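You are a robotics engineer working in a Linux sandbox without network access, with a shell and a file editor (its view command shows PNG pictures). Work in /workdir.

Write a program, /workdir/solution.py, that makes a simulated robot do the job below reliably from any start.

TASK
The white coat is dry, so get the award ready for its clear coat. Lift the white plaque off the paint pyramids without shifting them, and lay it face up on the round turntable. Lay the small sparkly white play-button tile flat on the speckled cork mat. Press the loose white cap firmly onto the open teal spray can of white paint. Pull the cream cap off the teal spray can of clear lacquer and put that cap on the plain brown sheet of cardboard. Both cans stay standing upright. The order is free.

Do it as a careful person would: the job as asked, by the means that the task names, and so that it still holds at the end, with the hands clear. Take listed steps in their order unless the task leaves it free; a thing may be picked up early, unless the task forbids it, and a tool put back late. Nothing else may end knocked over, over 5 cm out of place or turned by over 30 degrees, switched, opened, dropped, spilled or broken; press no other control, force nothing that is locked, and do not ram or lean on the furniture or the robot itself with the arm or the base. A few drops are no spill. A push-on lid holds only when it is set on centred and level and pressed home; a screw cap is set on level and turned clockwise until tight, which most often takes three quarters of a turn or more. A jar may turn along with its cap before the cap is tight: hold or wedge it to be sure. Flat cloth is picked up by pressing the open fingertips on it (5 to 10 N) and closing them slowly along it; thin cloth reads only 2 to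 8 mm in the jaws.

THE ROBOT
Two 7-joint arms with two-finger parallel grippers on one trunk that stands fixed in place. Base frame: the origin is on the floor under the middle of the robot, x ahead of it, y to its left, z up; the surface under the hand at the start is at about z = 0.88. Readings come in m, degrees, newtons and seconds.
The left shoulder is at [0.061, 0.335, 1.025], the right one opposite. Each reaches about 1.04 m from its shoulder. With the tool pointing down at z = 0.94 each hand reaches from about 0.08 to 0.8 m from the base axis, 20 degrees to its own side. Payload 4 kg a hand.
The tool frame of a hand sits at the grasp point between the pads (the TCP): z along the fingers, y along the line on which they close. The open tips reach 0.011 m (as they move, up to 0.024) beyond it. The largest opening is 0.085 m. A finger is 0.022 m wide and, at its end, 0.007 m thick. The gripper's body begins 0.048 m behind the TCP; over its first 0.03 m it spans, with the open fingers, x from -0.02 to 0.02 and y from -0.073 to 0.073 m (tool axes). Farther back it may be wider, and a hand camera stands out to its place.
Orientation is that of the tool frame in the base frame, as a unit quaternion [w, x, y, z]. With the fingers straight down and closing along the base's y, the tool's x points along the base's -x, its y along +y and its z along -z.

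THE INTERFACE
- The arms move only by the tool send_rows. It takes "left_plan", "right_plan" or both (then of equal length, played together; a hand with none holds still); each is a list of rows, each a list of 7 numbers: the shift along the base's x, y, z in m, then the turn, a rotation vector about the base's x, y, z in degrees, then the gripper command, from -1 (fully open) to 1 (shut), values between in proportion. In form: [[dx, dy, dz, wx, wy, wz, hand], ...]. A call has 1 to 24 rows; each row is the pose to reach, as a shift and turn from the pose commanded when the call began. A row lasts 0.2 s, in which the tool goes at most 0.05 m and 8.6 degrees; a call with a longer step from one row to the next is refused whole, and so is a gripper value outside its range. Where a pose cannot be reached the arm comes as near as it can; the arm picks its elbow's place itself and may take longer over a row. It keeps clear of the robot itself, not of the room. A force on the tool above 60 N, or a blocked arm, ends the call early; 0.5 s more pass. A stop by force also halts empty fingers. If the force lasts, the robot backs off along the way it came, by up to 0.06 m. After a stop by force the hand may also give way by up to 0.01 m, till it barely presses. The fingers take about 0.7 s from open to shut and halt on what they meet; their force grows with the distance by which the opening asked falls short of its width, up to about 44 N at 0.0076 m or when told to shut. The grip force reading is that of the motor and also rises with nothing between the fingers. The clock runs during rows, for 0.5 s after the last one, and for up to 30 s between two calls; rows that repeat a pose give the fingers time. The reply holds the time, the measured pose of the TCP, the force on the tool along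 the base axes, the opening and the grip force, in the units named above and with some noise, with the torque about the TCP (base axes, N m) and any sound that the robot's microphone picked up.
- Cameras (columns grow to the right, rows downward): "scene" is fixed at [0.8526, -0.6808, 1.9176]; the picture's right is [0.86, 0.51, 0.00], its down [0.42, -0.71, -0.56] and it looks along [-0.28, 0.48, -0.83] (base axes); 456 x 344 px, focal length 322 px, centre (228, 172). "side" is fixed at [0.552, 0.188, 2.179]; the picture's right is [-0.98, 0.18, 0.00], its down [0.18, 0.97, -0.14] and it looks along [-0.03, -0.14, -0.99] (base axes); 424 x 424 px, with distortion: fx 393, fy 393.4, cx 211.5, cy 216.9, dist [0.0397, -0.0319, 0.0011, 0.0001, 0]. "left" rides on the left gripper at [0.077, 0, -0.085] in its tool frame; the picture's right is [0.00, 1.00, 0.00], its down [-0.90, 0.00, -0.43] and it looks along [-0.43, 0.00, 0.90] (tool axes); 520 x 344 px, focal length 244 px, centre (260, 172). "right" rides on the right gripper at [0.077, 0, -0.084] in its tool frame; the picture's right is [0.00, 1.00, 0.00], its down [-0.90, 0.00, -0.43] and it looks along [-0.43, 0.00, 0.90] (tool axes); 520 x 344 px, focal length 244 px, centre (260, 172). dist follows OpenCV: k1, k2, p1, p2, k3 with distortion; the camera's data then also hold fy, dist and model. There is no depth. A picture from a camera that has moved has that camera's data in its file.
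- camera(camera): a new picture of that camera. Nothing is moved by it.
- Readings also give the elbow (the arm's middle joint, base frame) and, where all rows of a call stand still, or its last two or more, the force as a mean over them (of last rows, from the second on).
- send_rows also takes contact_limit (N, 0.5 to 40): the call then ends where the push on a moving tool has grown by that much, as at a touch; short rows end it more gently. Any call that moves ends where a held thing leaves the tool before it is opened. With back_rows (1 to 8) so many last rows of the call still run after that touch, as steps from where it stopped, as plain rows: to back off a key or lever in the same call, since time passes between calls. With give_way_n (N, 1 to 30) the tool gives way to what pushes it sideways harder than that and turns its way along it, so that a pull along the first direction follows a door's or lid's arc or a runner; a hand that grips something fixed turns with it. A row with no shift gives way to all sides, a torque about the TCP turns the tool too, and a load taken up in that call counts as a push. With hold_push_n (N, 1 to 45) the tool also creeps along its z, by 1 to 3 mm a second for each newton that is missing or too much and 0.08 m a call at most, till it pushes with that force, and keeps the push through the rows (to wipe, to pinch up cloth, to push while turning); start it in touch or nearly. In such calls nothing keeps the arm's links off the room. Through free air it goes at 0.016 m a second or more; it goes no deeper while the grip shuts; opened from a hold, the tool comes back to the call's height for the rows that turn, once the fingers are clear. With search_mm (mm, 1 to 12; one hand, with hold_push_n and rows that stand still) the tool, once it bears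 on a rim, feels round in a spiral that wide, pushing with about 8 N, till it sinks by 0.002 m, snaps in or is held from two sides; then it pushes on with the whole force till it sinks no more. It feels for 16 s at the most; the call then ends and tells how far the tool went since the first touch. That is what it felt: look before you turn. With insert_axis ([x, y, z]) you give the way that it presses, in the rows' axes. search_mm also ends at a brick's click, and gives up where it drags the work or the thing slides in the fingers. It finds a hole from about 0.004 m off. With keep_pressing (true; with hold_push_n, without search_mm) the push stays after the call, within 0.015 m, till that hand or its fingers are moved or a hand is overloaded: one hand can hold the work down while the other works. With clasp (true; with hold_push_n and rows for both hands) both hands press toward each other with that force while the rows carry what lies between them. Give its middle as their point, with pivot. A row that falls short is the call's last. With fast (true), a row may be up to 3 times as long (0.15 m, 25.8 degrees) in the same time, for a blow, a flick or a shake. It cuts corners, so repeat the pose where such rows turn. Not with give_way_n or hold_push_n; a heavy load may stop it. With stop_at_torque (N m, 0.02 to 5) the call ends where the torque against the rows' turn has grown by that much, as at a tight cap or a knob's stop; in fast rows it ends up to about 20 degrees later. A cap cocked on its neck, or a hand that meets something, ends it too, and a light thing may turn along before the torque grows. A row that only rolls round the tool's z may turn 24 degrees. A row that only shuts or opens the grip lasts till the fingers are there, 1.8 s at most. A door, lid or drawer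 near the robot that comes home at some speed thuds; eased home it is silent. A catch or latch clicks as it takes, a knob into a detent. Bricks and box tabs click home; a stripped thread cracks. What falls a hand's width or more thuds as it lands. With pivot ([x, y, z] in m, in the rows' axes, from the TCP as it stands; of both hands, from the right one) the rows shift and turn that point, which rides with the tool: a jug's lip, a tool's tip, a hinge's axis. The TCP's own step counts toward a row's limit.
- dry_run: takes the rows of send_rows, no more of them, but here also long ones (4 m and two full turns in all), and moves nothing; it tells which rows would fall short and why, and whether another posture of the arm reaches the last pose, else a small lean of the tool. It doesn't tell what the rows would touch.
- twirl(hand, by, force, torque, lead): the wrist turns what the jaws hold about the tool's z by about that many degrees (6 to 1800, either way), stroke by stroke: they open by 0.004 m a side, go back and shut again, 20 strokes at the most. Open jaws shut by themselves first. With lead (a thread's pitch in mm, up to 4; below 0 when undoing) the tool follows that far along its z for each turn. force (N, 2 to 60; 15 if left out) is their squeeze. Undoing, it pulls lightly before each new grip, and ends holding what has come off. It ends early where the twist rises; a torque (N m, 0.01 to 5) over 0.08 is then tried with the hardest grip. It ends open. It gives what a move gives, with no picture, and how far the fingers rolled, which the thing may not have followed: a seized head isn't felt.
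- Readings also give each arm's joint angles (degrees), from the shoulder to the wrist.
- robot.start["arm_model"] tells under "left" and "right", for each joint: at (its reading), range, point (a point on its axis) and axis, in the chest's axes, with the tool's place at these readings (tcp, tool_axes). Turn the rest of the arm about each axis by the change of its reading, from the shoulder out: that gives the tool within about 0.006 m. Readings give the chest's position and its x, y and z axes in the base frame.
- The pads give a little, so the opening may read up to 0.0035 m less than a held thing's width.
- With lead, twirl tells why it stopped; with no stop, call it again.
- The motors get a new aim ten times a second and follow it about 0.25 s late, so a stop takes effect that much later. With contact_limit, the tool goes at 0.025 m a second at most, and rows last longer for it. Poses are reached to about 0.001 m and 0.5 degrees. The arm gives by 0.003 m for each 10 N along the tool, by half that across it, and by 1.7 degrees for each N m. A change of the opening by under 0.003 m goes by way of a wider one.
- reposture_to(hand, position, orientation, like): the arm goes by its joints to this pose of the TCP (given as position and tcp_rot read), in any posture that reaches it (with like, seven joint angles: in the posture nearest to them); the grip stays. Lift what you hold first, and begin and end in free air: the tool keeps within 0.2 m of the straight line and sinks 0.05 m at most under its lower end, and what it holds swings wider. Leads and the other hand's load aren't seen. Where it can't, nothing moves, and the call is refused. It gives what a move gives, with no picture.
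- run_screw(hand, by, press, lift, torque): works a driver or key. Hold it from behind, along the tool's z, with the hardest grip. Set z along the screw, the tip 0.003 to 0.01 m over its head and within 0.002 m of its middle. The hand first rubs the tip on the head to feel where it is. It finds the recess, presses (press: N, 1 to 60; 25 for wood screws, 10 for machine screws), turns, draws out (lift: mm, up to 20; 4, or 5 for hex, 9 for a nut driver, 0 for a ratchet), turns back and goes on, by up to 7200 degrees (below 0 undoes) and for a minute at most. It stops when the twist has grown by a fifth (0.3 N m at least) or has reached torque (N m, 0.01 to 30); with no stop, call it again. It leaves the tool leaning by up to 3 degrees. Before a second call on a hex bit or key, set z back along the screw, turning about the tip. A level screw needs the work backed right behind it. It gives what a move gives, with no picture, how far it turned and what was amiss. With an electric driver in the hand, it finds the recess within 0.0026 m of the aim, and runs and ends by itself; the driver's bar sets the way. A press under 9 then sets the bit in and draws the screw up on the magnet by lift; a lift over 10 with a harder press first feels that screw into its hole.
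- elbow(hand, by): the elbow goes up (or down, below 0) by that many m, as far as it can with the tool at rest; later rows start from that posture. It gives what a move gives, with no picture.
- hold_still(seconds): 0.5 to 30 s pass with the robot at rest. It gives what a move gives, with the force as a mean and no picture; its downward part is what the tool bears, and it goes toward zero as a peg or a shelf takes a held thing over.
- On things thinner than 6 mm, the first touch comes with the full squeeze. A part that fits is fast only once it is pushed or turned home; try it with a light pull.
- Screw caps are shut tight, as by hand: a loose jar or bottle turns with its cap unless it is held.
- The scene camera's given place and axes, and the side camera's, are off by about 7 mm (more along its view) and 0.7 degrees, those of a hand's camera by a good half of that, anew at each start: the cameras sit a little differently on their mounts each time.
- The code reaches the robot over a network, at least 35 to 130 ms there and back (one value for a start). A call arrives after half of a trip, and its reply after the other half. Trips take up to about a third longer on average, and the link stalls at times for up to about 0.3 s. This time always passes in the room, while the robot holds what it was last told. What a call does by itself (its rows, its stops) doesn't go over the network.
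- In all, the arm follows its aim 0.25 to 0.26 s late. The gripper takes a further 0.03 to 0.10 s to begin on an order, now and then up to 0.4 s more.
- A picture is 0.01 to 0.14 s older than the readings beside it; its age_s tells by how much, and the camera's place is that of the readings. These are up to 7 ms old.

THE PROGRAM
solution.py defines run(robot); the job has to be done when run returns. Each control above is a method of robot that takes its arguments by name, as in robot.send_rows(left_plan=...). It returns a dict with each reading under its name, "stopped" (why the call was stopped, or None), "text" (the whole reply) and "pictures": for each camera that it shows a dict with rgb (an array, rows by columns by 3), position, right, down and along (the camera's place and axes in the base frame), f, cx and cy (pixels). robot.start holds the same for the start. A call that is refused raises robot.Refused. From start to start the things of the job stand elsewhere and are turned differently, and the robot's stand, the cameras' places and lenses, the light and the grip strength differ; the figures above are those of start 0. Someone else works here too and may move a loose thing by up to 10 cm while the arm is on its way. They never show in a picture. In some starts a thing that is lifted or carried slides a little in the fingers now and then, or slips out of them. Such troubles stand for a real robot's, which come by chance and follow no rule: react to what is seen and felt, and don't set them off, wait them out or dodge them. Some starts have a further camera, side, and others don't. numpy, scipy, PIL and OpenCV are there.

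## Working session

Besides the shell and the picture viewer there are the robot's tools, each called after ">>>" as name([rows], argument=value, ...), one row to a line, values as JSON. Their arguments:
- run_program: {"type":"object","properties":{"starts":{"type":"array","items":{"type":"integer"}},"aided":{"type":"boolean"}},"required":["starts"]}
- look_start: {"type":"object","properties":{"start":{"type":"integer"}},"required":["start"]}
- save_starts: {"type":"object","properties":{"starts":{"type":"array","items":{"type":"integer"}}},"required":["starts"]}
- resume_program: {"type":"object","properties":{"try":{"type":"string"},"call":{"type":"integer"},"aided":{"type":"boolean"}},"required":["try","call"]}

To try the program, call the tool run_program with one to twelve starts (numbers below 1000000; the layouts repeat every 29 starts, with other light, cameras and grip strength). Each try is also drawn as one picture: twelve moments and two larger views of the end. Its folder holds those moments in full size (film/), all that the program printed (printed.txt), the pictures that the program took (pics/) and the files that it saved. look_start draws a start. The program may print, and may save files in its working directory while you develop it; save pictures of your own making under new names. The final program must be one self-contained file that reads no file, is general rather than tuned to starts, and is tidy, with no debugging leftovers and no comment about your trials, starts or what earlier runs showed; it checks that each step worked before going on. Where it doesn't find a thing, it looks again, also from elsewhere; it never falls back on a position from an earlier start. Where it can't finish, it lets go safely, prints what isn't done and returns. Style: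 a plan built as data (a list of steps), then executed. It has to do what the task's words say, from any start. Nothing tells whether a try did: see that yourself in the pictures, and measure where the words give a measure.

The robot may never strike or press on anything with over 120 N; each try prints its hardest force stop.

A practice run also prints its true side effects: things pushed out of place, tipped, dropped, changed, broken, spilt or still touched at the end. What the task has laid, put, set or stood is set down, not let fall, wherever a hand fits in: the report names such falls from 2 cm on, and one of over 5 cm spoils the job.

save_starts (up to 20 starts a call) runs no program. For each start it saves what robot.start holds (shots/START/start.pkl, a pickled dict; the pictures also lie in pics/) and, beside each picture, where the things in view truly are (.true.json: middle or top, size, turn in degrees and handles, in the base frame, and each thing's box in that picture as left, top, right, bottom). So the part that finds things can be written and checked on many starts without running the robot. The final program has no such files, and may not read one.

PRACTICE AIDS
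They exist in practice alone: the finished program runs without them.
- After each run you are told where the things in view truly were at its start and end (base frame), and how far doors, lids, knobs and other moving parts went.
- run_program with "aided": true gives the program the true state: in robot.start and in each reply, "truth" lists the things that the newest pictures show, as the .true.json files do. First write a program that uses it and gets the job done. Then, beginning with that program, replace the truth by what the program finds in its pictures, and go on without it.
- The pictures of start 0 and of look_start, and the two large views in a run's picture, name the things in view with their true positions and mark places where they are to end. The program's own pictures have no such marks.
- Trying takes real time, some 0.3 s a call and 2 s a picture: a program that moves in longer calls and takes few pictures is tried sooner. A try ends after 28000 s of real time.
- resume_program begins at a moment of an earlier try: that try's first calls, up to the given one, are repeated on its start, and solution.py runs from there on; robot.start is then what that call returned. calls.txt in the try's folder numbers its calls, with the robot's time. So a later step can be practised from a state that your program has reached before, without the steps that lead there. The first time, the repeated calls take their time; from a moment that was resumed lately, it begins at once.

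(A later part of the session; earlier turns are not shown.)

>>> run_program(starts=[0,1,2,3,4,5,6,7,10,11,12,13], aided=true)

```text
start 0: the program ran to its end; ended at 84 s after 40 calls; force stops 0; side effects: none; picture: runs/010_start0/film.png
truly, at the start (base frame, m): painted plaque middle [0.589, -0.023, 0.936], turned -90.0 degrees; turntable top [0.46, -0.25, 0.909], turned -90.0 degrees; opal play button middle [0.39, 0.07, 0.883], turned -90.0 degrees; cork mat top [0.437, 0.451, 0.885], turned 84.0 degrees; white paint spray can middle [0.705, 0.265, 0.97], turned -105.0 degrees; lacquer spray can middle [0.848, -0.271, 0.97], turned 62.0 degrees; cardboard scrap middle [0.433, -0.489, 0.881], turned 158.0 degrees; turntable plate middle [0.46, -0.25, 0.902], turned to 0.0 degrees (shut 0.0, open 360.0); paint pyramid middle [0.543, -0.085, 0.903], turned -79.0 degrees; spray can cap middle [0.44, 0.2, 0.905], turned -90.0 degrees; paint pyramid middle [0.526, 0.02, 0.903], turned -91.0 degrees; paint pyramid middle [0.667, -0.084, 0.903], turned -82.0 degrees; white paint nozzle middle [0.705, 0.265, 1.072], slid to -0.0 (shut 0.0, open 0.003); used tape loop middle [0.621, -0.284, 0.888], turned -95.0 degrees; paint pyramid middle [0.648, 0.03, 0.903], turned -52.0 degrees
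truly, at the end (base frame, m): painted plaque middle [0.589, -0.023, 0.936], turned -90.0 degrees; turntable top [0.46, -0.25, 0.909], turned -90.0 degrees; opal play button middle [0.39, 0.07, 0.883], turned -90.0 degrees; cork mat top [0.437, 0.451, 0.885], turned 84.0 degrees; white paint spray can middle [0.705, 0.265, 0.97], turned -105.0 degrees; lacquer spray can middle [0.848, -0.271, 0.97], turned 62.0 degrees; cardboard scrap middle [0.433, -0.489, 0.881], turned 158.0 degrees; spray can cap middle [0.495, 0.25, 0.913], turned -139.0 degrees; white paint nozzle middle [0.705, 0.265, 1.072], slid to -0.0 (shut 0.0, open 0.003); paint pyramid middle [0.648, 0.03, 0.903], turned -52.0 degrees; cork mat middle [0.437, 0.451, 0.882], turned 85.0 degrees; paint pyramid middle [0.543, -0.085, 0.903], turned -79.0 degrees; paint pyramid middle [0.667, -0.084, 0.903], turned -82.0 degrees; mixing cup middle [0.625, 0.565, 0.908], turned -90.0 degrees; parts tray middle [0.89, 0.36, 0.886], turned -92.0 degrees
truly, parts that move: turntable plate turns from 0 (shut) to 360 (open) degrees: 0 at the start, 0 to 0 on the way, 0 at the end; white paint nozzle slides from 0 (shut) to 3 (open) mm: -0 at the start, -0 to -0 on the way, -0 at the end
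MODE side
STAGED
Trouble: the left hand finds no way to where it is needed.
Trouble: the left hand finds no way to where it is needed.
Trouble: the left hand finds no way to where it is needed.
Trouble: the left hand finds no way to where it is needed.
Trouble: the left hand finds no way to where it is needed.
Trouble: the left hand finds no way to where it is needed.
Trouble: the left hand finds no way to where it is needed.
Trouble: the left hand finds no way to where it is needed.
Trouble: the left hand finds no way to where it is needed.
Trouble: the left hand finds no way to where it is needed.
Trouble: the left hand finds no way to where it is needed.
Trouble: the left hand finds no way to where it is needed.
Trouble: the left hand finds no way to where it is needed.
Trouble: the left hand finds no way to where it is needed.
Trouble: the left hand finds no way to where it is needed.
Trouble: the left hand finds no way to where it is needed.
Trouble: the left hand finds no way to where it is needed.
Trouble: the left hand finds no way to where it is needed.
Trouble: the left hand finds no way to where it is needed.
Trouble: the left hand finds no way to where it is needed.
Trouble: the left hand finds no way to where it is needed.
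Trouble: the left hand finds no way to where it is needed.
Trouble: the left hand finds no way to where it is needed.
Trouble: the left hand finds no way to where it is needed.
Trouble: the left hand finds no way to where it is needed.
Trouble: the left hand finds no way to where it is needed.
Trouble: the left hand finds no way to where it is needed.
Trouble: the left hand finds no way to where it is needed.
Trouble: the left hand finds no way to where it is needed.
Trouble: the left hand finds no way to where it is needed.
Trouble: the left hand finds no way to where it is needed.
Trouble: the left hand finds no way to where it is needed.
NOT DONE: press the white cap onto the can of white paint
NOT DONE: lay the tile on the cork mat
NOT DONE: lay the plaque on the turntable
NOT DONE: pull the cream cap off the can of lacquer
NOT DONE: put the cream cap on the cardboard

start 1: the program ran to its end; ended at 338 s after 228 calls; force stops 0; side effects: none; picture: runs/010_start1/film.png
truly, at the start (base frame, m): painted plaque middle [0.539, 0.027, 0.936], turned -90.0 degrees; turntable top [0.41, -0.2, 0.909], turned -90.0 degrees; opal play button middle [0.374, 0.151, 0.883], turned 101.0 degrees; cork mat top [0.411, 0.504, 0.885], turned 0.0 degrees; white paint spray can middle [0.618, 0.269, 0.97], turned -99.0 degrees; lacquer spray can middle [0.668, -0.277, 0.97], turned -1.0 degrees; cardboard scrap middle [0.489, -0.617, 0.881], turned -70.0 degrees; spray can cap middle [0.39, 0.25, 0.905], turned -90.0 degrees; turntable plate middle [0.41, -0.2, 0.902], turned to 0.0 degrees (shut 0.0, open 360.0); paint pyramid middle [0.493, -0.035, 0.903], turned -79.0 degrees; paint pyramid middle [0.476, 0.07, 0.903], turned -91.0 degrees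; white paint nozzle middle [0.618, 0.269, 1.072], slid to -0.0 (shut 0.0, open 0.003); paint pyramid middle [0.617, -0.034, 0.903], turned -82.0 degrees; spray can cap middle [0.668, -0.277, 1.061], turned -1.0 degrees; used tape loop middle [0.571, -0.234, 0.888], turned -95.0 degrees; paint pyramid middle [0.598, 0.08, 0.903], turned -52.0 degrees
truly, at the end (base frame, m): painted plaque middle [0.408, -0.2, 0.918], turned -90.0 degrees; turntable top [0.41, -0.2, 0.909], turned -90.0 degrees; opal play button middle [0.41, 0.506, 0.888], turned 115.0 degrees; cork mat top [0.411, 0.504, 0.885], turned 0.0 degrees; white paint spray can middle [0.618, 0.269, 0.97], turned -99.0 degrees; lacquer spray can middle [0.667, -0.279, 0.97], turned -2.0 degrees; cardboard scrap middle [0.489, -0.617, 0.881], turned -70.0 degrees; spray can cap middle [0.49, -0.618, 0.906], turned 5.0 degrees; cork mat middle [0.411, 0.504, 0.882], turned 2.0 degrees; mixing cup middle [0.575, 0.615, 0.908], turned -90.0 degrees
truly, parts that move: turntable plate turns from 0 (shut) to 360 (open) degrees: 0 at the start, -0.2 to 0 on the way, -0.2 at the end; white paint nozzle slides from 0 (shut) to 3 (open) mm: -0 at the start, -0 to -0 on the way, -0 at the end; lacquer nozzle slides from 0 (shut) to 3 (open) mm: -0 at the start, -0 to -0 on the way, -0 at the end
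MODE upside
Trouble: the left hand did not get where it was sent.

start 2: the program ran to its end; ended at 341 s after 208 calls; force stops 0; side effects: none; picture: runs/010_start2/film.png
truly, at the start (base frame, m): painted plaque middle [0.539, -0.023, 0.936], turned -90.0 degrees; turntable top [0.41, -0.25, 0.909], turned -90.0 degrees; opal play button middle [0.361, 0.097, 0.883], turned 7.0 degrees; cork mat top [0.499, 0.366, 0.885], turned -89.0 degrees; white paint spray can middle [0.751, 0.115, 0.97], turned 95.0 degrees; lacquer spray can middle [0.794, -0.326, 0.97], turned 172.0 degrees; cardboard scrap middle [0.435, -0.563, 0.881], turned 114.0 degrees; turntable plate middle [0.41, -0.25, 0.902], turned to 0.0 degrees (shut 0.0, open 360.0); spray can cap middle [0.39, 0.2, 0.905], turned -90.0 degrees; paint pyramid middle [0.476, 0.02, 0.903], turned -91.0 degrees; paint pyramid middle [0.493, -0.085, 0.903], turned -79.0 degrees; used tape loop middle [0.571, -0.283, 0.888], turned -95.0 degrees; paint pyramid middle [0.598, 0.03, 0.903], turned -52.0 degrees; paint pyramid middle [0.617, -0.084, 0.903], turned -82.0 degrees; white paint nozzle middle [0.751, 0.115, 1.072], slid to -0.0 (shut 0.0, open 0.003); cork mat middle [0.499, 0.366, 0.882], turned -87.0 degrees
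truly, at the end (base frame, m): painted plaque middle [0.41, -0.25, 0.918], turned -90.0 degrees; turntable top [0.41, -0.25, 0.909], turned -90.0 degrees; opal play button middle [0.5, 0.367, 0.888], turned 7.0 degrees; cork mat top [0.499, 0.366, 0.885], turned -89.0 degrees; white paint spray can middle [0.751, 0.115, 0.97], turned 95.0 degrees; lacquer spray can middle [0.794, -0.326, 0.97], turned 172.0 degrees; cardboard scrap middle [0.435, -0.563, 0.881], turned 114.0 degrees; spray can cap middle [0.433, -0.559, 0.906], turned 173.0 degrees; mixing cup middle [0.575, 0.565, 0.908], turned -90.0 degrees
truly, parts that move: turntable plate turns from 0 (shut) to 360 (open) degrees: 0 at the start, -0.1 to 0 on the way, -0.1 at the end; white paint nozzle slides from 0 (shut) to 3 (open) mm: -0 at the start, -0 to -0 on the way, -0 at the end; glue gun switch slides from 0 (shut) to 8 (open) mm: 0 at the start, 0 to 0 on the way, 0 at the end; glue gun trigger slides from 0 (shut) to 10 (open) mm: -0 at the start, -0 to -0 on the way, -0 at the end; lacquer nozzle slides from 0 (shut) to 3 (open) mm: -0 at the start, -0 to -0 on the way, -0 at the end
MODE capdrop_over
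STAGED

start 3: the program ran to its end; ended at 349 s after 219 calls; force stops 0; side effects: none; picture: runs/010_start3/film.png
truly, at the start (base frame, m): painted plaque middle [0.539, -0.023, 0.936], turned -90.0 degrees; turntable top [0.41, -0.25, 0.909], turned -90.0 degrees; opal play button middle [0.524, 0.139, 0.883], turned 6.0 degrees; cork mat top [0.407, 0.429, 0.885], turned -86.0 degrees; white paint spray can middle [0.624, 0.298, 0.97], turned 25.0 degrees; lacquer spray can middle [0.762, -0.325, 0.97], turned 71.0 degrees; cardboard scrap middle [0.511, -0.533, 0.881], turned 15.0 degrees; white paint nozzle middle [0.624, 0.298, 1.072], slid to -0.0 (shut 0.0, open 0.003); spray can cap middle [0.39, 0.2, 0.905], turned -90.0 degrees; paint pyramid middle [0.493, -0.085, 0.903], turned -79.0 degrees; cork mat middle [0.407, 0.429, 0.882], turned -84.0 degrees; paint pyramid middle [0.476, 0.02, 0.903], turned -91.0 degrees; turntable plate middle [0.41, -0.25, 0.902], turned to 0.0 degrees (shut 0.0, open 360.0); paint pyramid middle [0.617, -0.084, 0.903], turned -82.0 degrees; paint pyramid middle [0.598, 0.03, 0.903], turned -52.0 degrees; used tape loop middle [0.571, -0.284, 0.888], turned -95.0 degrees
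truly, at the end (base frame, m): painted plaque middle [0.41, -0.25, 0.918], turned -90.0 degrees; turntable top [0.41, -0.25, 0.909], turned -90.0 degrees; opal play button middle [0.406, 0.428, 0.888], turned 6.0 degrees; cork mat top [0.407, 0.429, 0.885], turned -86.0 degrees; white paint spray can middle [0.624, 0.298, 0.97], turned 25.0 degrees; lacquer spray can middle [0.762, -0.325, 0.97], turned 71.0 degrees; cardboard scrap middle [0.511, -0.533, 0.881], turned 15.0 degrees; spray can cap middle [0.513, -0.532, 0.906], turned 70.0 degrees; cork mat middle [0.407, 0.429, 0.882], turned -84.0 degrees; mixing cup middle [0.575, 0.565, 0.908], turned -90.0 degrees
truly, parts that move: white paint nozzle slides from 0 (shut) to 3 (open) mm: -0 at the start, -0 to -0 on the way, -0 at the end; turntable plate turns from 0 (shut) to 360 (open) degrees: 0 at the start, -0.1 to 0 on the way, -0.1 at the end; glue gun switch slides from 0 (shut) to 8 (open) mm: 0 at the start, 0 to 0 on the way, 0 at the end; glue gun trigger slides from 0 (shut) to 10 (open) mm: -0 at the start, -0 to -0 on the way, -0 at the end; lacquer nozzle slides from 0 (shut) to 3 (open) mm: -0 at the start, -0 to -0 on the way, -0 at the end
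MODE capdrop_low
STAGED

start 4: the program ran to its end; ended at 342 s after 211 calls; force stops 0; side effects: none; picture: runs/010_start4/film.png
truly, at the start (base frame, m): painted plaque middle [0.489, -0.023, 0.936], turned -90.0 degrees; turntable top [0.36, -0.25, 0.909], turned -90.0 degrees; opal play button middle [0.256, 0.071, 0.883], turned 6.0 degrees; cork mat top [0.335, 0.466, 0.885], turned 179.0 degrees; white paint spray can middle [0.521, 0.37, 0.97], turned -6.0 degrees; lacquer spray can middle [0.524, -0.46, 0.97], turned 41.0 degrees; cardboard scrap middle [0.363, -0.486, 0.881], turned -90.0 degrees; paint pyramid middle [0.443, -0.085, 0.903], turned -79.0 degrees; paint pyramid middle [0.426, 0.02, 0.903], turned -91.0 degrees; white paint nozzle middle [0.521, 0.37, 1.072], slid to -0.0 (shut 0.0, open 0.003); turntable plate middle [0.36, -0.25, 0.902], turned to 0.0 degrees (shut 0.0, open 360.0); spray can cap middle [0.34, 0.2, 0.905], turned -90.0 degrees; paint pyramid middle [0.567, -0.084, 0.903], turned -82.0 degrees; paint pyramid middle [0.548, 0.03, 0.903], turned -52.0 degrees; used tape loop middle [0.521, -0.284, 0.888], turned -95.0 degrees; spray can cap middle [0.524, -0.46, 1.061], turned 41.0 degrees
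truly, at the end (base frame, m): painted plaque middle [0.361, -0.25, 0.918], turned -90.0 degrees; turntable top [0.36, -0.25, 0.909], turned -90.0 degrees; opal play button middle [0.334, 0.465, 0.888], turned 7.0 degrees; cork mat top [0.335, 0.466, 0.885], turned 179.0 degrees; white paint spray can middle [0.52, 0.37, 0.97], turned -6.0 degrees; lacquer spray can middle [0.524, -0.46, 0.97], turned 42.0 degrees; cardboard scrap middle [0.363, -0.486, 0.881], turned -90.0 degrees; lacquer nozzle middle [0.524, -0.46, 1.072], slid to -0.0 (shut 0.0, open 0.003); spray can cap middle [0.363, -0.489, 0.906], turned 45.0 degrees; white paint nozzle middle [0.52, 0.37, 1.072], slid to -0.0 (shut 0.0, open 0.003); spray can cap middle [0.52, 0.37, 1.061], turned -87.0 degrees; cork mat middle [0.335, 0.466, 0.882], turned -180.0 degrees; mixing cup middle [0.525, 0.565, 0.908], turned -90.0 degrees; resin mould middle [0.54, 0.725, 0.888], turned -90.0 degrees
truly, parts that move: white paint nozzle slides from 0 (shut) to 3 (open) mm: -0 at the start, -0 to -0 on the way, -0 at the end; turntable plate turns from 0 (shut) to 360 (open) degrees: 0 at the start, 0 to 0.1 on the way, 0.1 at the end; glue gun switch slides from 0 (shut) to 8 (open) mm: 0 at the start, 0 to 0 on the way, 0 at the end; glue gun trigger slides from 0 (shut) to 10 (open) mm: -0 at the start, -0 to -0 on the way, -0 at the end; lacquer nozzle slides from 0 (shut) to 3 (open) mm: -0 at the start, -0 to -0 on the way, -0 at the end
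MODE capdrop_half
STAGED

start 5: the program ran to its end; ended at 339 s after 199 calls; force stops 0; side effects: none; picture: runs/010_start5/film.png
truly, at the start (base frame, m): painted plaque middle [0.589, -0.023, 0.936], turned -90.0 degrees; turntable top [0.46, -0.25, 0.909], turned -90.0 degrees; opal play button middle [0.415, 0.094, 0.883], turned -166.0 degrees; cork mat top [0.502, 0.391, 0.885], turned 82.0 degrees; white paint spray can middle [0.714, 0.286, 0.97], turned -20.0 degrees; lacquer spray can middle [0.707, -0.197, 0.97], turned 76.0 degrees; cardboard scrap middle [0.404, -0.549, 0.881], turned 0.0 degrees; spray can cap middle [0.44, 0.2, 0.905], turned -90.0 degrees; paint pyramid middle [0.543, -0.085, 0.903], turned -79.0 degrees; turntable plate middle [0.46, -0.25, 0.902], turned to 0.0 degrees (shut 0.0, open 360.0); paint pyramid middle [0.526, 0.02, 0.903], turned -91.0 degrees; white paint nozzle middle [0.714, 0.286, 1.072], slid to -0.0 (shut 0.0, open 0.003); cork mat middle [0.502, 0.391, 0.882], turned 83.0 degrees; spray can cap middle [0.707, -0.197, 1.061], turned 76.0 degrees; paint pyramid middle [0.667, -0.084, 0.903], turned -82.0 degrees; paint pyramid middle [0.648, 0.03, 0.903], turned -52.0 degrees
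truly, at the end (base frame, m): painted plaque middle [0.46, -0.25, 0.918], turned -90.0 degrees; turntable top [0.46, -0.25, 0.909], turned -90.0 degrees; opal play button middle [0.5, 0.391, 0.888], turned -166.0 degrees; cork mat top [0.502, 0.391, 0.885], turned 82.0 degrees; white paint spray can middle [0.715, 0.286, 0.97], turned -20.0 degrees; lacquer spray can middle [0.707, -0.199, 0.97], turned 75.0 degrees; cardboard scrap middle [0.404, -0.549, 0.881], turned 0.0 degrees; spray can cap middle [0.405, -0.549, 0.906], turned 76.0 degrees; cork mat middle [0.502, 0.391, 0.882], turned 83.0 degrees; mixing cup middle [0.625, 0.565, 0.908], turned -90.0 degrees
truly, parts that move: turntable plate turns from 0 (shut) to 360 (open) degrees: 0 at the start, -0.1 to 0 on the way, -0.1 at the end; white paint nozzle slides from 0 (shut) to 3 (open) mm: -0 at the start, -0 to -0 on the way, -0 at the end; glue gun trigger slides from 0 (shut) to 10 (open) mm: -0 at the start, -0 to -0 on the way, -0 at the end; lacquer nozzle slides from 0 (shut) to 3 (open) mm: -0 at the start, -0 to -0 on the way, -0 at the end
MODE plaque0.0
STAGED

start 6: the program ran to its end; ended at 332 s after 199 calls; force stops 0; side effects: none; picture: runs/010_start6/film.png
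truly, at the start (base frame, m): painted plaque middle [0.539, -0.023, 0.936], turned -90.0 degrees; turntable top [0.41, -0.25, 0.909], turned -90.0 degrees; opal play button middle [0.327, 0.074, 0.883], turned 89.0 degrees; cork mat top [0.382, 0.48, 0.885], turned -109.0 degrees; white paint spray can middle [0.509, 0.218, 0.97], turned 86.0 degrees; lacquer spray can middle [0.741, -0.218, 0.97], turned -177.0 degrees; cardboard scrap middle [0.439, -0.612, 0.881], turned -58.0 degrees; white paint nozzle middle [0.509, 0.218, 1.072], slid to -0.0 (shut 0.0, open 0.003); spray can cap middle [0.39, 0.2, 0.905], turned -90.0 degrees; turntable plate middle [0.41, -0.25, 0.902], turned to 0.0 degrees (shut 0.0, open 360.0); paint pyramid middle [0.493, -0.085, 0.903], turned -79.0 degrees; paint pyramid middle [0.476, 0.02, 0.903], turned -91.0 degrees; paint pyramid middle [0.617, -0.084, 0.903], turned -82.0 degrees; used tape loop middle [0.571, -0.284, 0.888], turned -95.0 degrees; paint pyramid middle [0.598, 0.03, 0.903], turned -52.0 degrees; spray can cap middle [0.741, -0.218, 1.061], turned -177.0 degrees
truly, at the end (base frame, m): painted plaque middle [0.405, -0.25, 0.918], turned -93.0 degrees; turntable top [0.41, -0.25, 0.909], turned -94.0 degrees; opal play button middle [0.381, 0.481, 0.888], turned 114.0 degrees; cork mat top [0.382, 0.48, 0.885], turned -109.0 degrees; white paint spray can middle [0.508, 0.218, 0.97], turned 86.0 degrees; lacquer spray can middle [0.741, -0.219, 0.97], turned -177.0 degrees; cardboard scrap middle [0.439, -0.612, 0.881], turned -58.0 degrees; spray can cap middle [0.441, -0.613, 0.906], turned -178.0 degrees; cork mat middle [0.382, 0.48, 0.882], turned -107.0 degrees; mixing cup middle [0.575, 0.565,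 0.908], turned -90.0 degrees
truly, parts that move: white paint nozzle slides from 0 (shut) to 3 (open) mm: -0 at the start, -0 to -0 on the way, -0 at the end; turntable plate turns from 0 (shut) to 360 (open) degrees: 0 at the start, -4 to 0 on the way, -3.8 at the end; glue gun switch slides from 0 (shut) to 8 (open) mm: 0 at the start, 0 to 0 on the way, 0 at the end; lacquer nozzle slides from 0 (shut) to 3 (open) mm: -0 at the start, -0 to -0 on the way, -0 at the end
MODE plaque0.35
STAGED

start 7: the program ran to its end; ended at 340 s after 202 calls; force stops 0; side effects: none; picture: runs/010_start7/film.png
truly, at the start (base frame, m): painted plaque middle [0.439, 0.077, 0.936], turned -90.0 degrees; turntable top [0.31, -0.15, 0.909], turned -90.0 degrees; opal play button middle [0.218, 0.197, 0.883], turned 109.0 degrees; cork mat top [0.28, 0.533, 0.885], turned 115.0 degrees; white paint spray can middle [0.629, 0.357, 0.97], turned 108.0 degrees; lacquer spray can middle [0.502, -0.479, 0.97], turned 161.0 degrees; cardboard scrap middle [0.306, -0.467, 0.881], turned 98.0 degrees; turntable plate middle [0.31, -0.15, 0.902], turned to 0.0 degrees (shut 0.0, open 360.0); paint pyramid middle [0.393, 0.015, 0.903], turned -79.0 degrees; spray can cap middle [0.29, 0.3, 0.905], turned -90.0 degrees; paint pyramid middle [0.376, 0.12, 0.903], turned -91.0 degrees; used tape loop middle [0.471, -0.183, 0.888], turned -95.0 degrees; paint pyramid middle [0.517, 0.016, 0.903], turned -82.0 degrees; paint pyramid middle [0.498, 0.13, 0.903], turned -52.0 degrees; spray can cap middle [0.502, -0.479, 1.061], turned 161.0 degrees
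truly, at the end (base frame, m): painted plaque middle [0.311, -0.15, 0.918], turned -91.0 degrees; turntable top [0.31, -0.15, 0.909], turned -89.0 degrees; opal play button middle [0.279, 0.534, 0.888], turned 132.0 degrees; cork mat top [0.28, 0.533, 0.885], turned 115.0 degrees; white paint spray can middle [0.629, 0.357, 0.97], turned 108.0 degrees; lacquer spray can middle [0.504, -0.478, 0.97], turned 162.0 degrees; cardboard scrap middle [0.306, -0.467, 0.881], turned 98.0 degrees; lacquer nozzle middle [0.504, -0.478, 1.072], slid to -0.0 (shut 0.0, open 0.003); spray can cap middle [0.304, -0.463, 0.906], turned 122.0 degrees; cork mat middle [0.28, 0.533, 0.882], turned 117.0 degrees; mixing cup middle [0.475, 0.665, 0.908], turned -90.0 degrees; spray can cap middle [0.629, 0.357, 1.061], turned -64.0 degrees; grey primer spray can middle [0.235, -0.95, 0.97], turned -75.0 degrees; resin mould middle [0.49, 0.825, 0.888], turned -90.0 degrees; hot glue gun middle [0.624, 0.715, 0.949], turned -180.0 degrees; glue gun trigger middle [0.629, 0.715, 0.935], slid to -0.0 (shut 0.0, open 0.01)
truly, parts that move: turntable plate turns from 0 (shut) to 360 (open) degrees: 0 at the start, 0 to 1.2 on the way, 1.1 at the end; white paint nozzle slides from 0 (shut) to 3 (open) mm: -0 at the start, -0 to -0 on the way, -0 at the end; glue gun switch slides from 0 (shut) to 8 (open) mm: 0 at the start, 0 to 0 on the way, 0 at the end; glue gun trigger slides from 0 (shut) to 10 (open) mm: -0 at the start, -0 to -0 on the way, -0 at the end; lacquer nozzle slides from 0 (shut) to 3 (open) mm: -0 at the start, -0 to -0 on the way, -0 at the end
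MODE plaque0.7
STAGED

start 10: the program ran to its end; ended at 382 s after 248 calls; force stops 0; side effects: none; picture: runs/010_start10/film.png
truly, at the start (base frame, m): painted plaque middle [0.489, -0.023, 0.936], turned -90.0 degrees; turntable top [0.36, -0.25, 0.909], turned -90.0 degrees; opal play button middle [0.33, 0.092, 0.883], turned 114.0 degrees; cork mat top [0.347, 0.389, 0.885], turned 5.0 degrees; white paint spray can middle [0.538, 0.161, 0.97], turned -158.0 degrees; lacquer spray can middle [0.605, -0.595, 0.97], turned -138.0 degrees; cardboard scrap middle [0.33, -0.523, 0.881], turned 39.0 degrees; white paint nozzle middle [0.538, 0.161, 1.072], slid to -0.0 (shut 0.0, open 0.003); turntable plate middle [0.36, -0.25, 0.902], turned to 0.0 degrees (shut 0.0, open 360.0); spray can cap middle [0.34, 0.2, 0.905], turned -90.0 degrees; paint pyramid middle [0.426, 0.02, 0.903], turned -91.0 degrees; paint pyramid middle [0.443, -0.085, 0.903], turned -79.0 degrees; used tape loop middle [0.521, -0.284, 0.888], turned -95.0 degrees; paint pyramid middle [0.548, 0.03, 0.903], turned -52.0 degrees; paint pyramid middle [0.567, -0.084, 0.903], turned -82.0 degrees; cork mat middle [0.347, 0.389, 0.882], turned 6.0 degrees
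truly, at the end (base frame, m): painted plaque middle [0.36, -0.249, 0.918], turned -90.0 degrees; turntable top [0.36, -0.25, 0.909], turned -90.0 degrees; opal play button middle [0.348, 0.388, 0.888], turned 113.0 degrees; cork mat top [0.347, 0.389, 0.885], turned 5.0 degrees; white paint spray can middle [0.538, 0.161, 0.97], turned -158.0 degrees; lacquer spray can middle [0.605, -0.596, 0.97], turned -137.0 degrees; cardboard scrap middle [0.33, -0.523, 0.881], turned 39.0 degrees; spray can cap middle [0.331, -0.521, 0.906], turned 178.0 degrees; lacquer nozzle middle [0.605, -0.596, 1.072], slid to -0.0 (shut 0.0, open 0.003); mixing cup middle [0.525, 0.565, 0.908], turned -90.0 degrees; cork mat middle [0.347, 0.389, 0.882], turned 6.0 degrees; resin mould middle [0.54, 0.725, 0.888], turned -90.0 degrees
truly, parts that move: white paint nozzle slides from 0 (shut) to 3 (open) mm: -0 at the start, -0 to -0 on the way, -0 at the end; turntable plate turns from 0 (shut) to 360 (open) degrees: 0 at the start, 0 to 0.1 on the way, 0.1 at the end; glue gun switch slides from 0 (shut) to 8 (open) mm: 0 at the start, 0 to 0 on the way, 0 at the end; lacquer nozzle slides from 0 (shut) to 3 (open) mm: -0 at the start, -0 to -0 on the way, -0 at the end
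MODE can
STAGED

start 11: the program ran to its end; ended at 640 s after 316 calls; force stops 0; side effects: none; picture: runs/010_start11/film.png
truly, at the start (base frame, m): painted plaque middle [0.589, 0.027, 0.936], turned -90.0 degrees; turntable top [0.46, -0.2, 0.909], turned -90.0 degrees; opal play button middle [0.39, 0.12, 0.883], turned -90.0 degrees; cork mat top [0.446, 0.509, 0.885], turned 91.0 degrees; white paint spray can middle [0.62, 0.454, 0.97], turned -72.0 degrees; lacquer spray can middle [0.664, -0.312, 0.97], turned -107.0 degrees; cardboard scrap middle [0.474, -0.488, 0.881], turned -75.0 degrees; spray can cap middle [0.44, 0.25, 0.905], turned -90.0 degrees; turntable plate middle [0.46, -0.2, 0.902], turned to 0.0 degrees (shut 0.0, open 360.0); paint pyramid middle [0.543, -0.035, 0.903], turned -79.0 degrees; paint pyramid middle [0.526, 0.07, 0.903], turned -91.0 degrees; white paint nozzle middle [0.62, 0.454, 1.072], slid to -0.0 (shut 0.0, open 0.003); spray can cap middle [0.664, -0.312, 1.061], turned -107.0 degrees; paint pyramid middle [0.648, 0.08, 0.903], turned -52.0 degrees; used tape loop middle [0.621, -0.234, 0.888], turned -95.0 degrees; paint pyramid middle [0.667, -0.034, 0.903], turned -82.0 degrees
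truly, at the end (base frame, m): painted plaque middle [0.46, -0.2, 0.918], turned -90.0 degrees; turntable top [0.46, -0.2, 0.909], turned -90.0 degrees; opal play button middle [0.447, 0.509, 0.888], turned -66.0 degrees; cork mat top [0.446, 0.509, 0.885], turned 91.0 degrees; white paint spray can middle [0.62, 0.454, 0.97], turned -72.0 degrees; lacquer spray can middle [0.664, -0.313, 0.97], turned -108.0 degrees; cardboard scrap middle [0.474, -0.488, 0.881], turned -75.0 degrees; cork mat middle [0.446, 0.509, 0.882], turned 92.0 degrees; white paint nozzle middle [0.62, 0.454, 1.072], slid to -0.0 (shut 0.0, open 0.003); spray can cap middle [0.62, 0.454, 1.061], turned -80.0 degrees; mixing cup middle [0.625, 0.615, 0.908], turned -90.0 degrees
truly, parts that move: turntable plate turns from 0 (shut) to 360 (open) degrees: 0 at the start, -0.2 to 0 on the way, -0.1 at the end; white paint nozzle slides from 0 (shut) to 3 (open) mm: -0 at the start, -0 to -0 on the way, -0 at the end; glue gun switch slides from 0 (shut) to 8 (open) mm: 0 at the start, 0 to 0 on the way, 0 at the end; glue gun trigger slides from 0 (shut) to 10 (open) mm: -0 at the start, -0 to -0 on the way, -0 at the end; lacquer nozzle slides from 0 (shut) to 3 (open) mm: -0 at the start, -0 to -0 on the way, -0 at the end
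MODE cream_half
STAGED
Trouble: the right hand gets no hold of the cream cap.
Trouble: the right hand finds no way to where it is needed.
Trouble: the right hand finds no way to where it is needed.
Trouble: the right hand finds no way to where it is needed.
Trouble: the right hand finds no way to where it is needed.
Trouble: the right hand finds no way to where it is needed.
NOT DONE: put the cream cap on the cardboard

start 12: the program ran to its end; ended at 340 s after 213 calls; force stops 0; side effects: none; picture: runs/010_start12/film.png
truly, at the start (base frame, m): painted plaque middle [0.589, 0.027, 0.936], turned -90.0 degrees; turntable top [0.46, -0.2, 0.909], turned -90.0 degrees; opal play button middle [0.355, 0.193, 0.883], turned 100.0 degrees; cork mat top [0.44, 0.514, 0.885], turned -107.0 degrees; white paint spray can middle [0.779, 0.141, 0.97], turned -95.0 degrees; lacquer spray can middle [0.687, -0.154, 0.97], turned 66.0 degrees; cardboard scrap middle [0.446, -0.557, 0.881], turned -129.0 degrees; turntable plate middle [0.46, -0.2, 0.902], turned to 0.0 degrees (shut 0.0, open 360.0); paint pyramid middle [0.543, -0.035, 0.903], turned -79.0 degrees; spray can cap middle [0.44, 0.25, 0.905], turned -90.0 degrees; spray can cap middle [0.687, -0.154, 1.061], turned 66.0 degrees; paint pyramid middle [0.526, 0.07, 0.903], turned -91.0 degrees; used tape loop middle [0.621, -0.234, 0.888], turned -95.0 degrees; paint pyramid middle [0.667, -0.034, 0.903], turned -82.0 degrees; paint pyramid middle [0.648, 0.08, 0.903], turned -52.0 degrees
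truly, at the end (base frame, m): painted plaque middle [0.459, -0.2, 0.918], turned -90.0 degrees; turntable top [0.46, -0.2, 0.909], turned -90.0 degrees; opal play button middle [0.44, 0.516, 0.888], turned 115.0 degrees; cork mat top [0.44, 0.514, 0.885], turned -107.0 degrees; white paint spray can middle [0.781, 0.14, 0.97], turned -95.0 degrees; lacquer spray can middle [0.688, -0.152, 0.97], turned 67.0 degrees; cardboard scrap middle [0.446, -0.558, 0.881], turned -129.0 degrees; spray can cap middle [0.447, -0.559, 0.906], turned 60.0 degrees; cork mat middle [0.44, 0.514, 0.882], turned -105.0 degrees; spray can cap middle [0.385, -1.0, 1.061], turned -75.0 degrees; mixing cup middle [0.625, 0.615, 0.908], turned -90.0 degrees
truly, parts that move: turntable plate turns from 0 (shut) to 360 (open) degrees: 0 at the start, -0.2 to 0 on the way, -0.2 at the end; white paint nozzle slides from 0 (shut) to 3 (open) mm: -0 at the start, -0 to -0 on the way, -0 at the end; lacquer nozzle slides from 0 (shut) to 3 (open) mm: -0 at the start, -0 to -0 on the way, -0 at the end
MODE cream_over
STAGED
Trouble: the cream cap is still on its can.

start 13: the program ran to its end; ended at 425 s after 270 calls; force stops 0; side effects: none; picture: runs/010_start13/film.png
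truly, at the start (base frame, m): painted plaque middle [0.539, 0.027, 0.936], turned -90.0 degrees; turntable top [0.41, -0.2, 0.909], turned -90.0 degrees; opal play button middle [0.37, 0.122, 0.883], turned 24.0 degrees; cork mat top [0.47, 0.46, 0.885], turned -92.0 degrees; white paint spray can middle [0.719, 0.221, 0.97], turned 113.0 degrees; lacquer spray can middle [0.67, -0.343, 0.97], turned -157.0 degrees; cardboard scrap middle [0.399, -0.553, 0.881], turned 109.0 degrees; spray can cap middle [0.39, 0.25, 0.905], turned -90.0 degrees; turntable plate middle [0.41, -0.2, 0.902], turned to 0.0 degrees (shut 0.0, open 360.0); paint pyramid middle [0.493, -0.035, 0.903], turned -79.0 degrees; paint pyramid middle [0.476, 0.07, 0.903], turned -91.0 degrees; paint pyramid middle [0.617, -0.034, 0.903], turned -82.0 degrees; paint pyramid middle [0.598, 0.08, 0.903], turned -52.0 degrees; used tape loop middle [0.571, -0.234, 0.888], turned -95.0 degrees; white paint nozzle middle [0.719, 0.221, 1.072], slid to -0.0 (shut 0.0, open 0.003); spray can cap middle [0.67, -0.343, 1.061], turned -157.0 degrees
truly, at the end (base frame, m): painted plaque middle [0.41, -0.201, 0.918], turned -90.0 degrees; turntable top [0.41, -0.2, 0.909], turned -90.0 degrees; opal play button middle [0.47, 0.46, 0.888], turned 27.0 degrees; cork mat top [0.47, 0.46, 0.885], turned -92.0 degrees; white paint spray can middle [0.719, 0.221, 0.97], turned 113.0 degrees; lacquer spray can middle [0.67, -0.343, 0.97], turned -157.0 degrees; cardboard scrap middle [0.399, -0.553, 0.881], turned 109.0 degrees; spray can cap middle [0.397, -0.55, 0.906], turned -164.0 degrees; cork mat middle [0.47, 0.46, 0.882], turned -90.0 degrees; mixing cup middle [0.575, 0.615, 0.908], turned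 -90.0 degrees
truly, parts that move: turntable plate turns from 0 (shut) to 360 (open) degrees: 0 at the start, 0 to 0 on the way, 0 at the end; white paint nozzle slides from 0 (shut) to 3 (open) mm: -0 at the start, -0 to -0 on the way, -0 at the end; glue gun switch slides from 0 (shut) to 8 (open) mm: 0 at the start, 0 to 0 on the way, 0 at the end; lacquer nozzle slides from 0 (shut) to 3 (open) mm: -0 at the start, -0 to -0 on the way, -0 at the end
MODE side
STAGED
Trouble: the tile has slipped from the fingers.
```

```bash
cd /workdir/runs; sed -n '28,75p' 010_start0/trace.txt | cut -c1-250
```

```text
#12 camera left look<look<close_in<approach<take<_staged white cap
   = look OK [0.66] need 0.28 moved 0.6 white cap mid [0.4407, 0.2011, 0.9054] yaw 0 lean 0.0 err 0.7,1.1,0.4 truetilt 0
  60.2 L go<close_in<approach<take<_staged n1 p[0.4228, 0.2427, 0.9464] h-65 t50 F[0.1, -0.7, -0.6] op0.085 J[4, 22, 39, 132, -71, 70, 150]  
#13 camera left look<look<close_in<approach<take<_staged white cap
   = look OK [0.67] need 0.28 moved 0.4 white cap mid [0.4412, 0.2012, 0.9054] yaw 0 lean 0.0 err 1.2,1.2,0.4 truetilt 0
  61.8 L go<take<_staged n1 p[0.4282, 0.232, 0.9374] h-65 t50 F[0.2, -0.2, 0.4] op0.085 J[5, 23, 37, 133, -74, 69, 151]  
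  64.3 L feel<take<_staged n9 p[0.4411, 0.202, 0.9078] h-65 t50 F[-0.7, -0.1, 0.4] op0.085 J[8, 28, 34, 134, -83, 66, 156]  
  65.1 L go<trim<take<_staged n1 p[0.4411, 0.202, 0.9078] h-65 t50 F[-0.8, -0.3, 0.7] op0.085 J[8, 28, 34, 134, -83, 66, 156]  
  66.3 L set_opening<take<_staged n2 p[0.4413, 0.2023, 0.9076] h-64 t50 F[0.1, 0.9, 0.4] op0.0691 J[8, 28, 34, 135, -83, 66, 156]  
  67.6 L set_opening<take<_staged n2 p[0.4413, 0.2025, 0.9077] h-64 t50 F[-0.1, -0.6, 0.1] op0.0639 J[8, 28, 34, 135, -83, 66, 156]  
  69.0 L go<lift<_staged n4 p[0.441, 0.2013, 0.9383] h-64 t50 F[-0.5, 0.3, -0.2] op0.0639 J[10, 23, 35, 133, -78, 65, 148]  
#14 camera left look_in_hand<lift<_staged white cap [white cap [0.44, 0.2, 0.905]->[0.442, 0.199, 0.936] yaw -90.0 tilt 0]
   = look_in_hand OK [0.64 0.57] need 0.28 moved 2.4 white cap mid [0.443, 0.2002, 0.9347] yaw -0 lean 0.2 err 1.0,1.2,-1.3 truetilt 0
  75.1 L go<travel<carry<put_aside<_staged n18 p[0.494, 0.246, 0.9454] h-49 t-40 F[0.2, -0.8, 0.0] op0.0639 J[44, 56, 52, 63, -11, 103, 51]  
#15 camera left look_in_hand<carry<put_aside<_staged white cap [white cap [0.442, 0.199, 0.936]->[0.492, 0.248, 0.943] yaw -140.0 tilt 90]
   = look_in_hand OK [0.54 0.48] need 0.28 moved 0.5 white cap mid [0.4926, 0.2498, 0.9431] yaw 41 lean 90.1 err 0.6,1.8,0.1 truetilt 90
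  76.9 L go<set_down<put_aside<_staged n1 p[0.4945, 0.245, 0.9445] h-50 t-40 F[-0.2, -0.3, -0.1] op0.0639 J[44, 56, 52, 63, -11, 103, 51]  
  77.7 L go<set_down<put_aside<_staged n1 p[0.4939, 0.2449, 0.9276] h-50 t-40 F[0.0, -0.2, -0.4] op0.0639 J[44, 57, 52, 65, -12, 101, 52]  
  80.3 L feel<set_down<put_aside<_staged n14 p[0.4939, 0.2455, 0.9142] h-50 t-40 F[0.0, -0.1, 0.0] op0.0639 J[44, 58, 52, 65, -13, 99, 51]  stopped in row 10 (left hand): the force on the tool changed by as much as was asked; the commanded 
  81.5 L set_opening<let_go<set_down<put_aside<_staged n2 p[0.4939, 0.2455, 0.9143] h-50 t-40 F[-0.1, 0.0, 0.7] op0.0849 J[44, 58, 52, 65, -13, 99, 51]  
  82.8 L go<let_go<set_down<put_aside<_staged n3 p[0.5096, 0.2246, 0.9455] h-50 t-40 F[-0.6, 0.0, 0.1] op0.0849 J[43, 58, 51, 56, -12, 107, 50]  
  83.8 L go<let_go<set_down<put_aside<_staged n2 p[0.4974, 0.206, 0.991] h-50 t-40 F[-0.3, 0.1, -0.2] op0.0849 J[44, 55, 51, 53, -11, 113, 49]  
#16 camera left look<look<put_aside<_staged white cap [white cap [0.492, 0.248, 0.943]->[0.495, 0.25, 0.913] yaw -139.0 tilt 90]
   = look OK [0.58] need 0.28 moved 3.3 white cap mid [0.4952, 0.2512, 0.9125] yaw 41 lean 90.1 err 0.2,1.2,-0.5 truetilt 90
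>> STAGED
>> Trouble: the left hand finds no way to where it is needed.
>> Trouble: the left hand finds no way to where it is needed.
>> Trouble: the left hand finds no way to where it is needed.
>> Trouble: the left hand finds no way to where it is needed.
>> Trouble: the left hand finds no way to where it is needed.
>> Trouble: the left hand finds no way to where it is needed.
>> Trouble: the left hand finds no way to where it is needed.
>> Trouble: the left hand finds no way to where it is needed.
>> Trouble: the left hand finds no way to where it is needed.
>> Trouble: the left hand finds no way to where it is needed.
>> Trouble: the left hand finds no way to where it is needed.
>> Trouble: the left hand finds no way to where it is needed.
>> Trouble: the left hand finds no way to where it is needed.
>> Trouble: the left hand finds no way to where it is needed.
>> Trouble: the left hand finds no way to where it is needed.
>> Trouble: the left hand finds no way to where it is needed.
>> Trouble: the left hand finds no way to where it is needed.
>> Trouble: the left hand finds no way to where it is needed.
>> Trouble: the left hand finds no way to where it is needed.
>> Trouble: the left hand finds no way to where it is needed.
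>> Trouble: the left hand finds no way to where it is needed.
>> Trouble: the left hand finds no way to where it is needed.
>> Trouble: the left hand finds no way to where it is needed.
```

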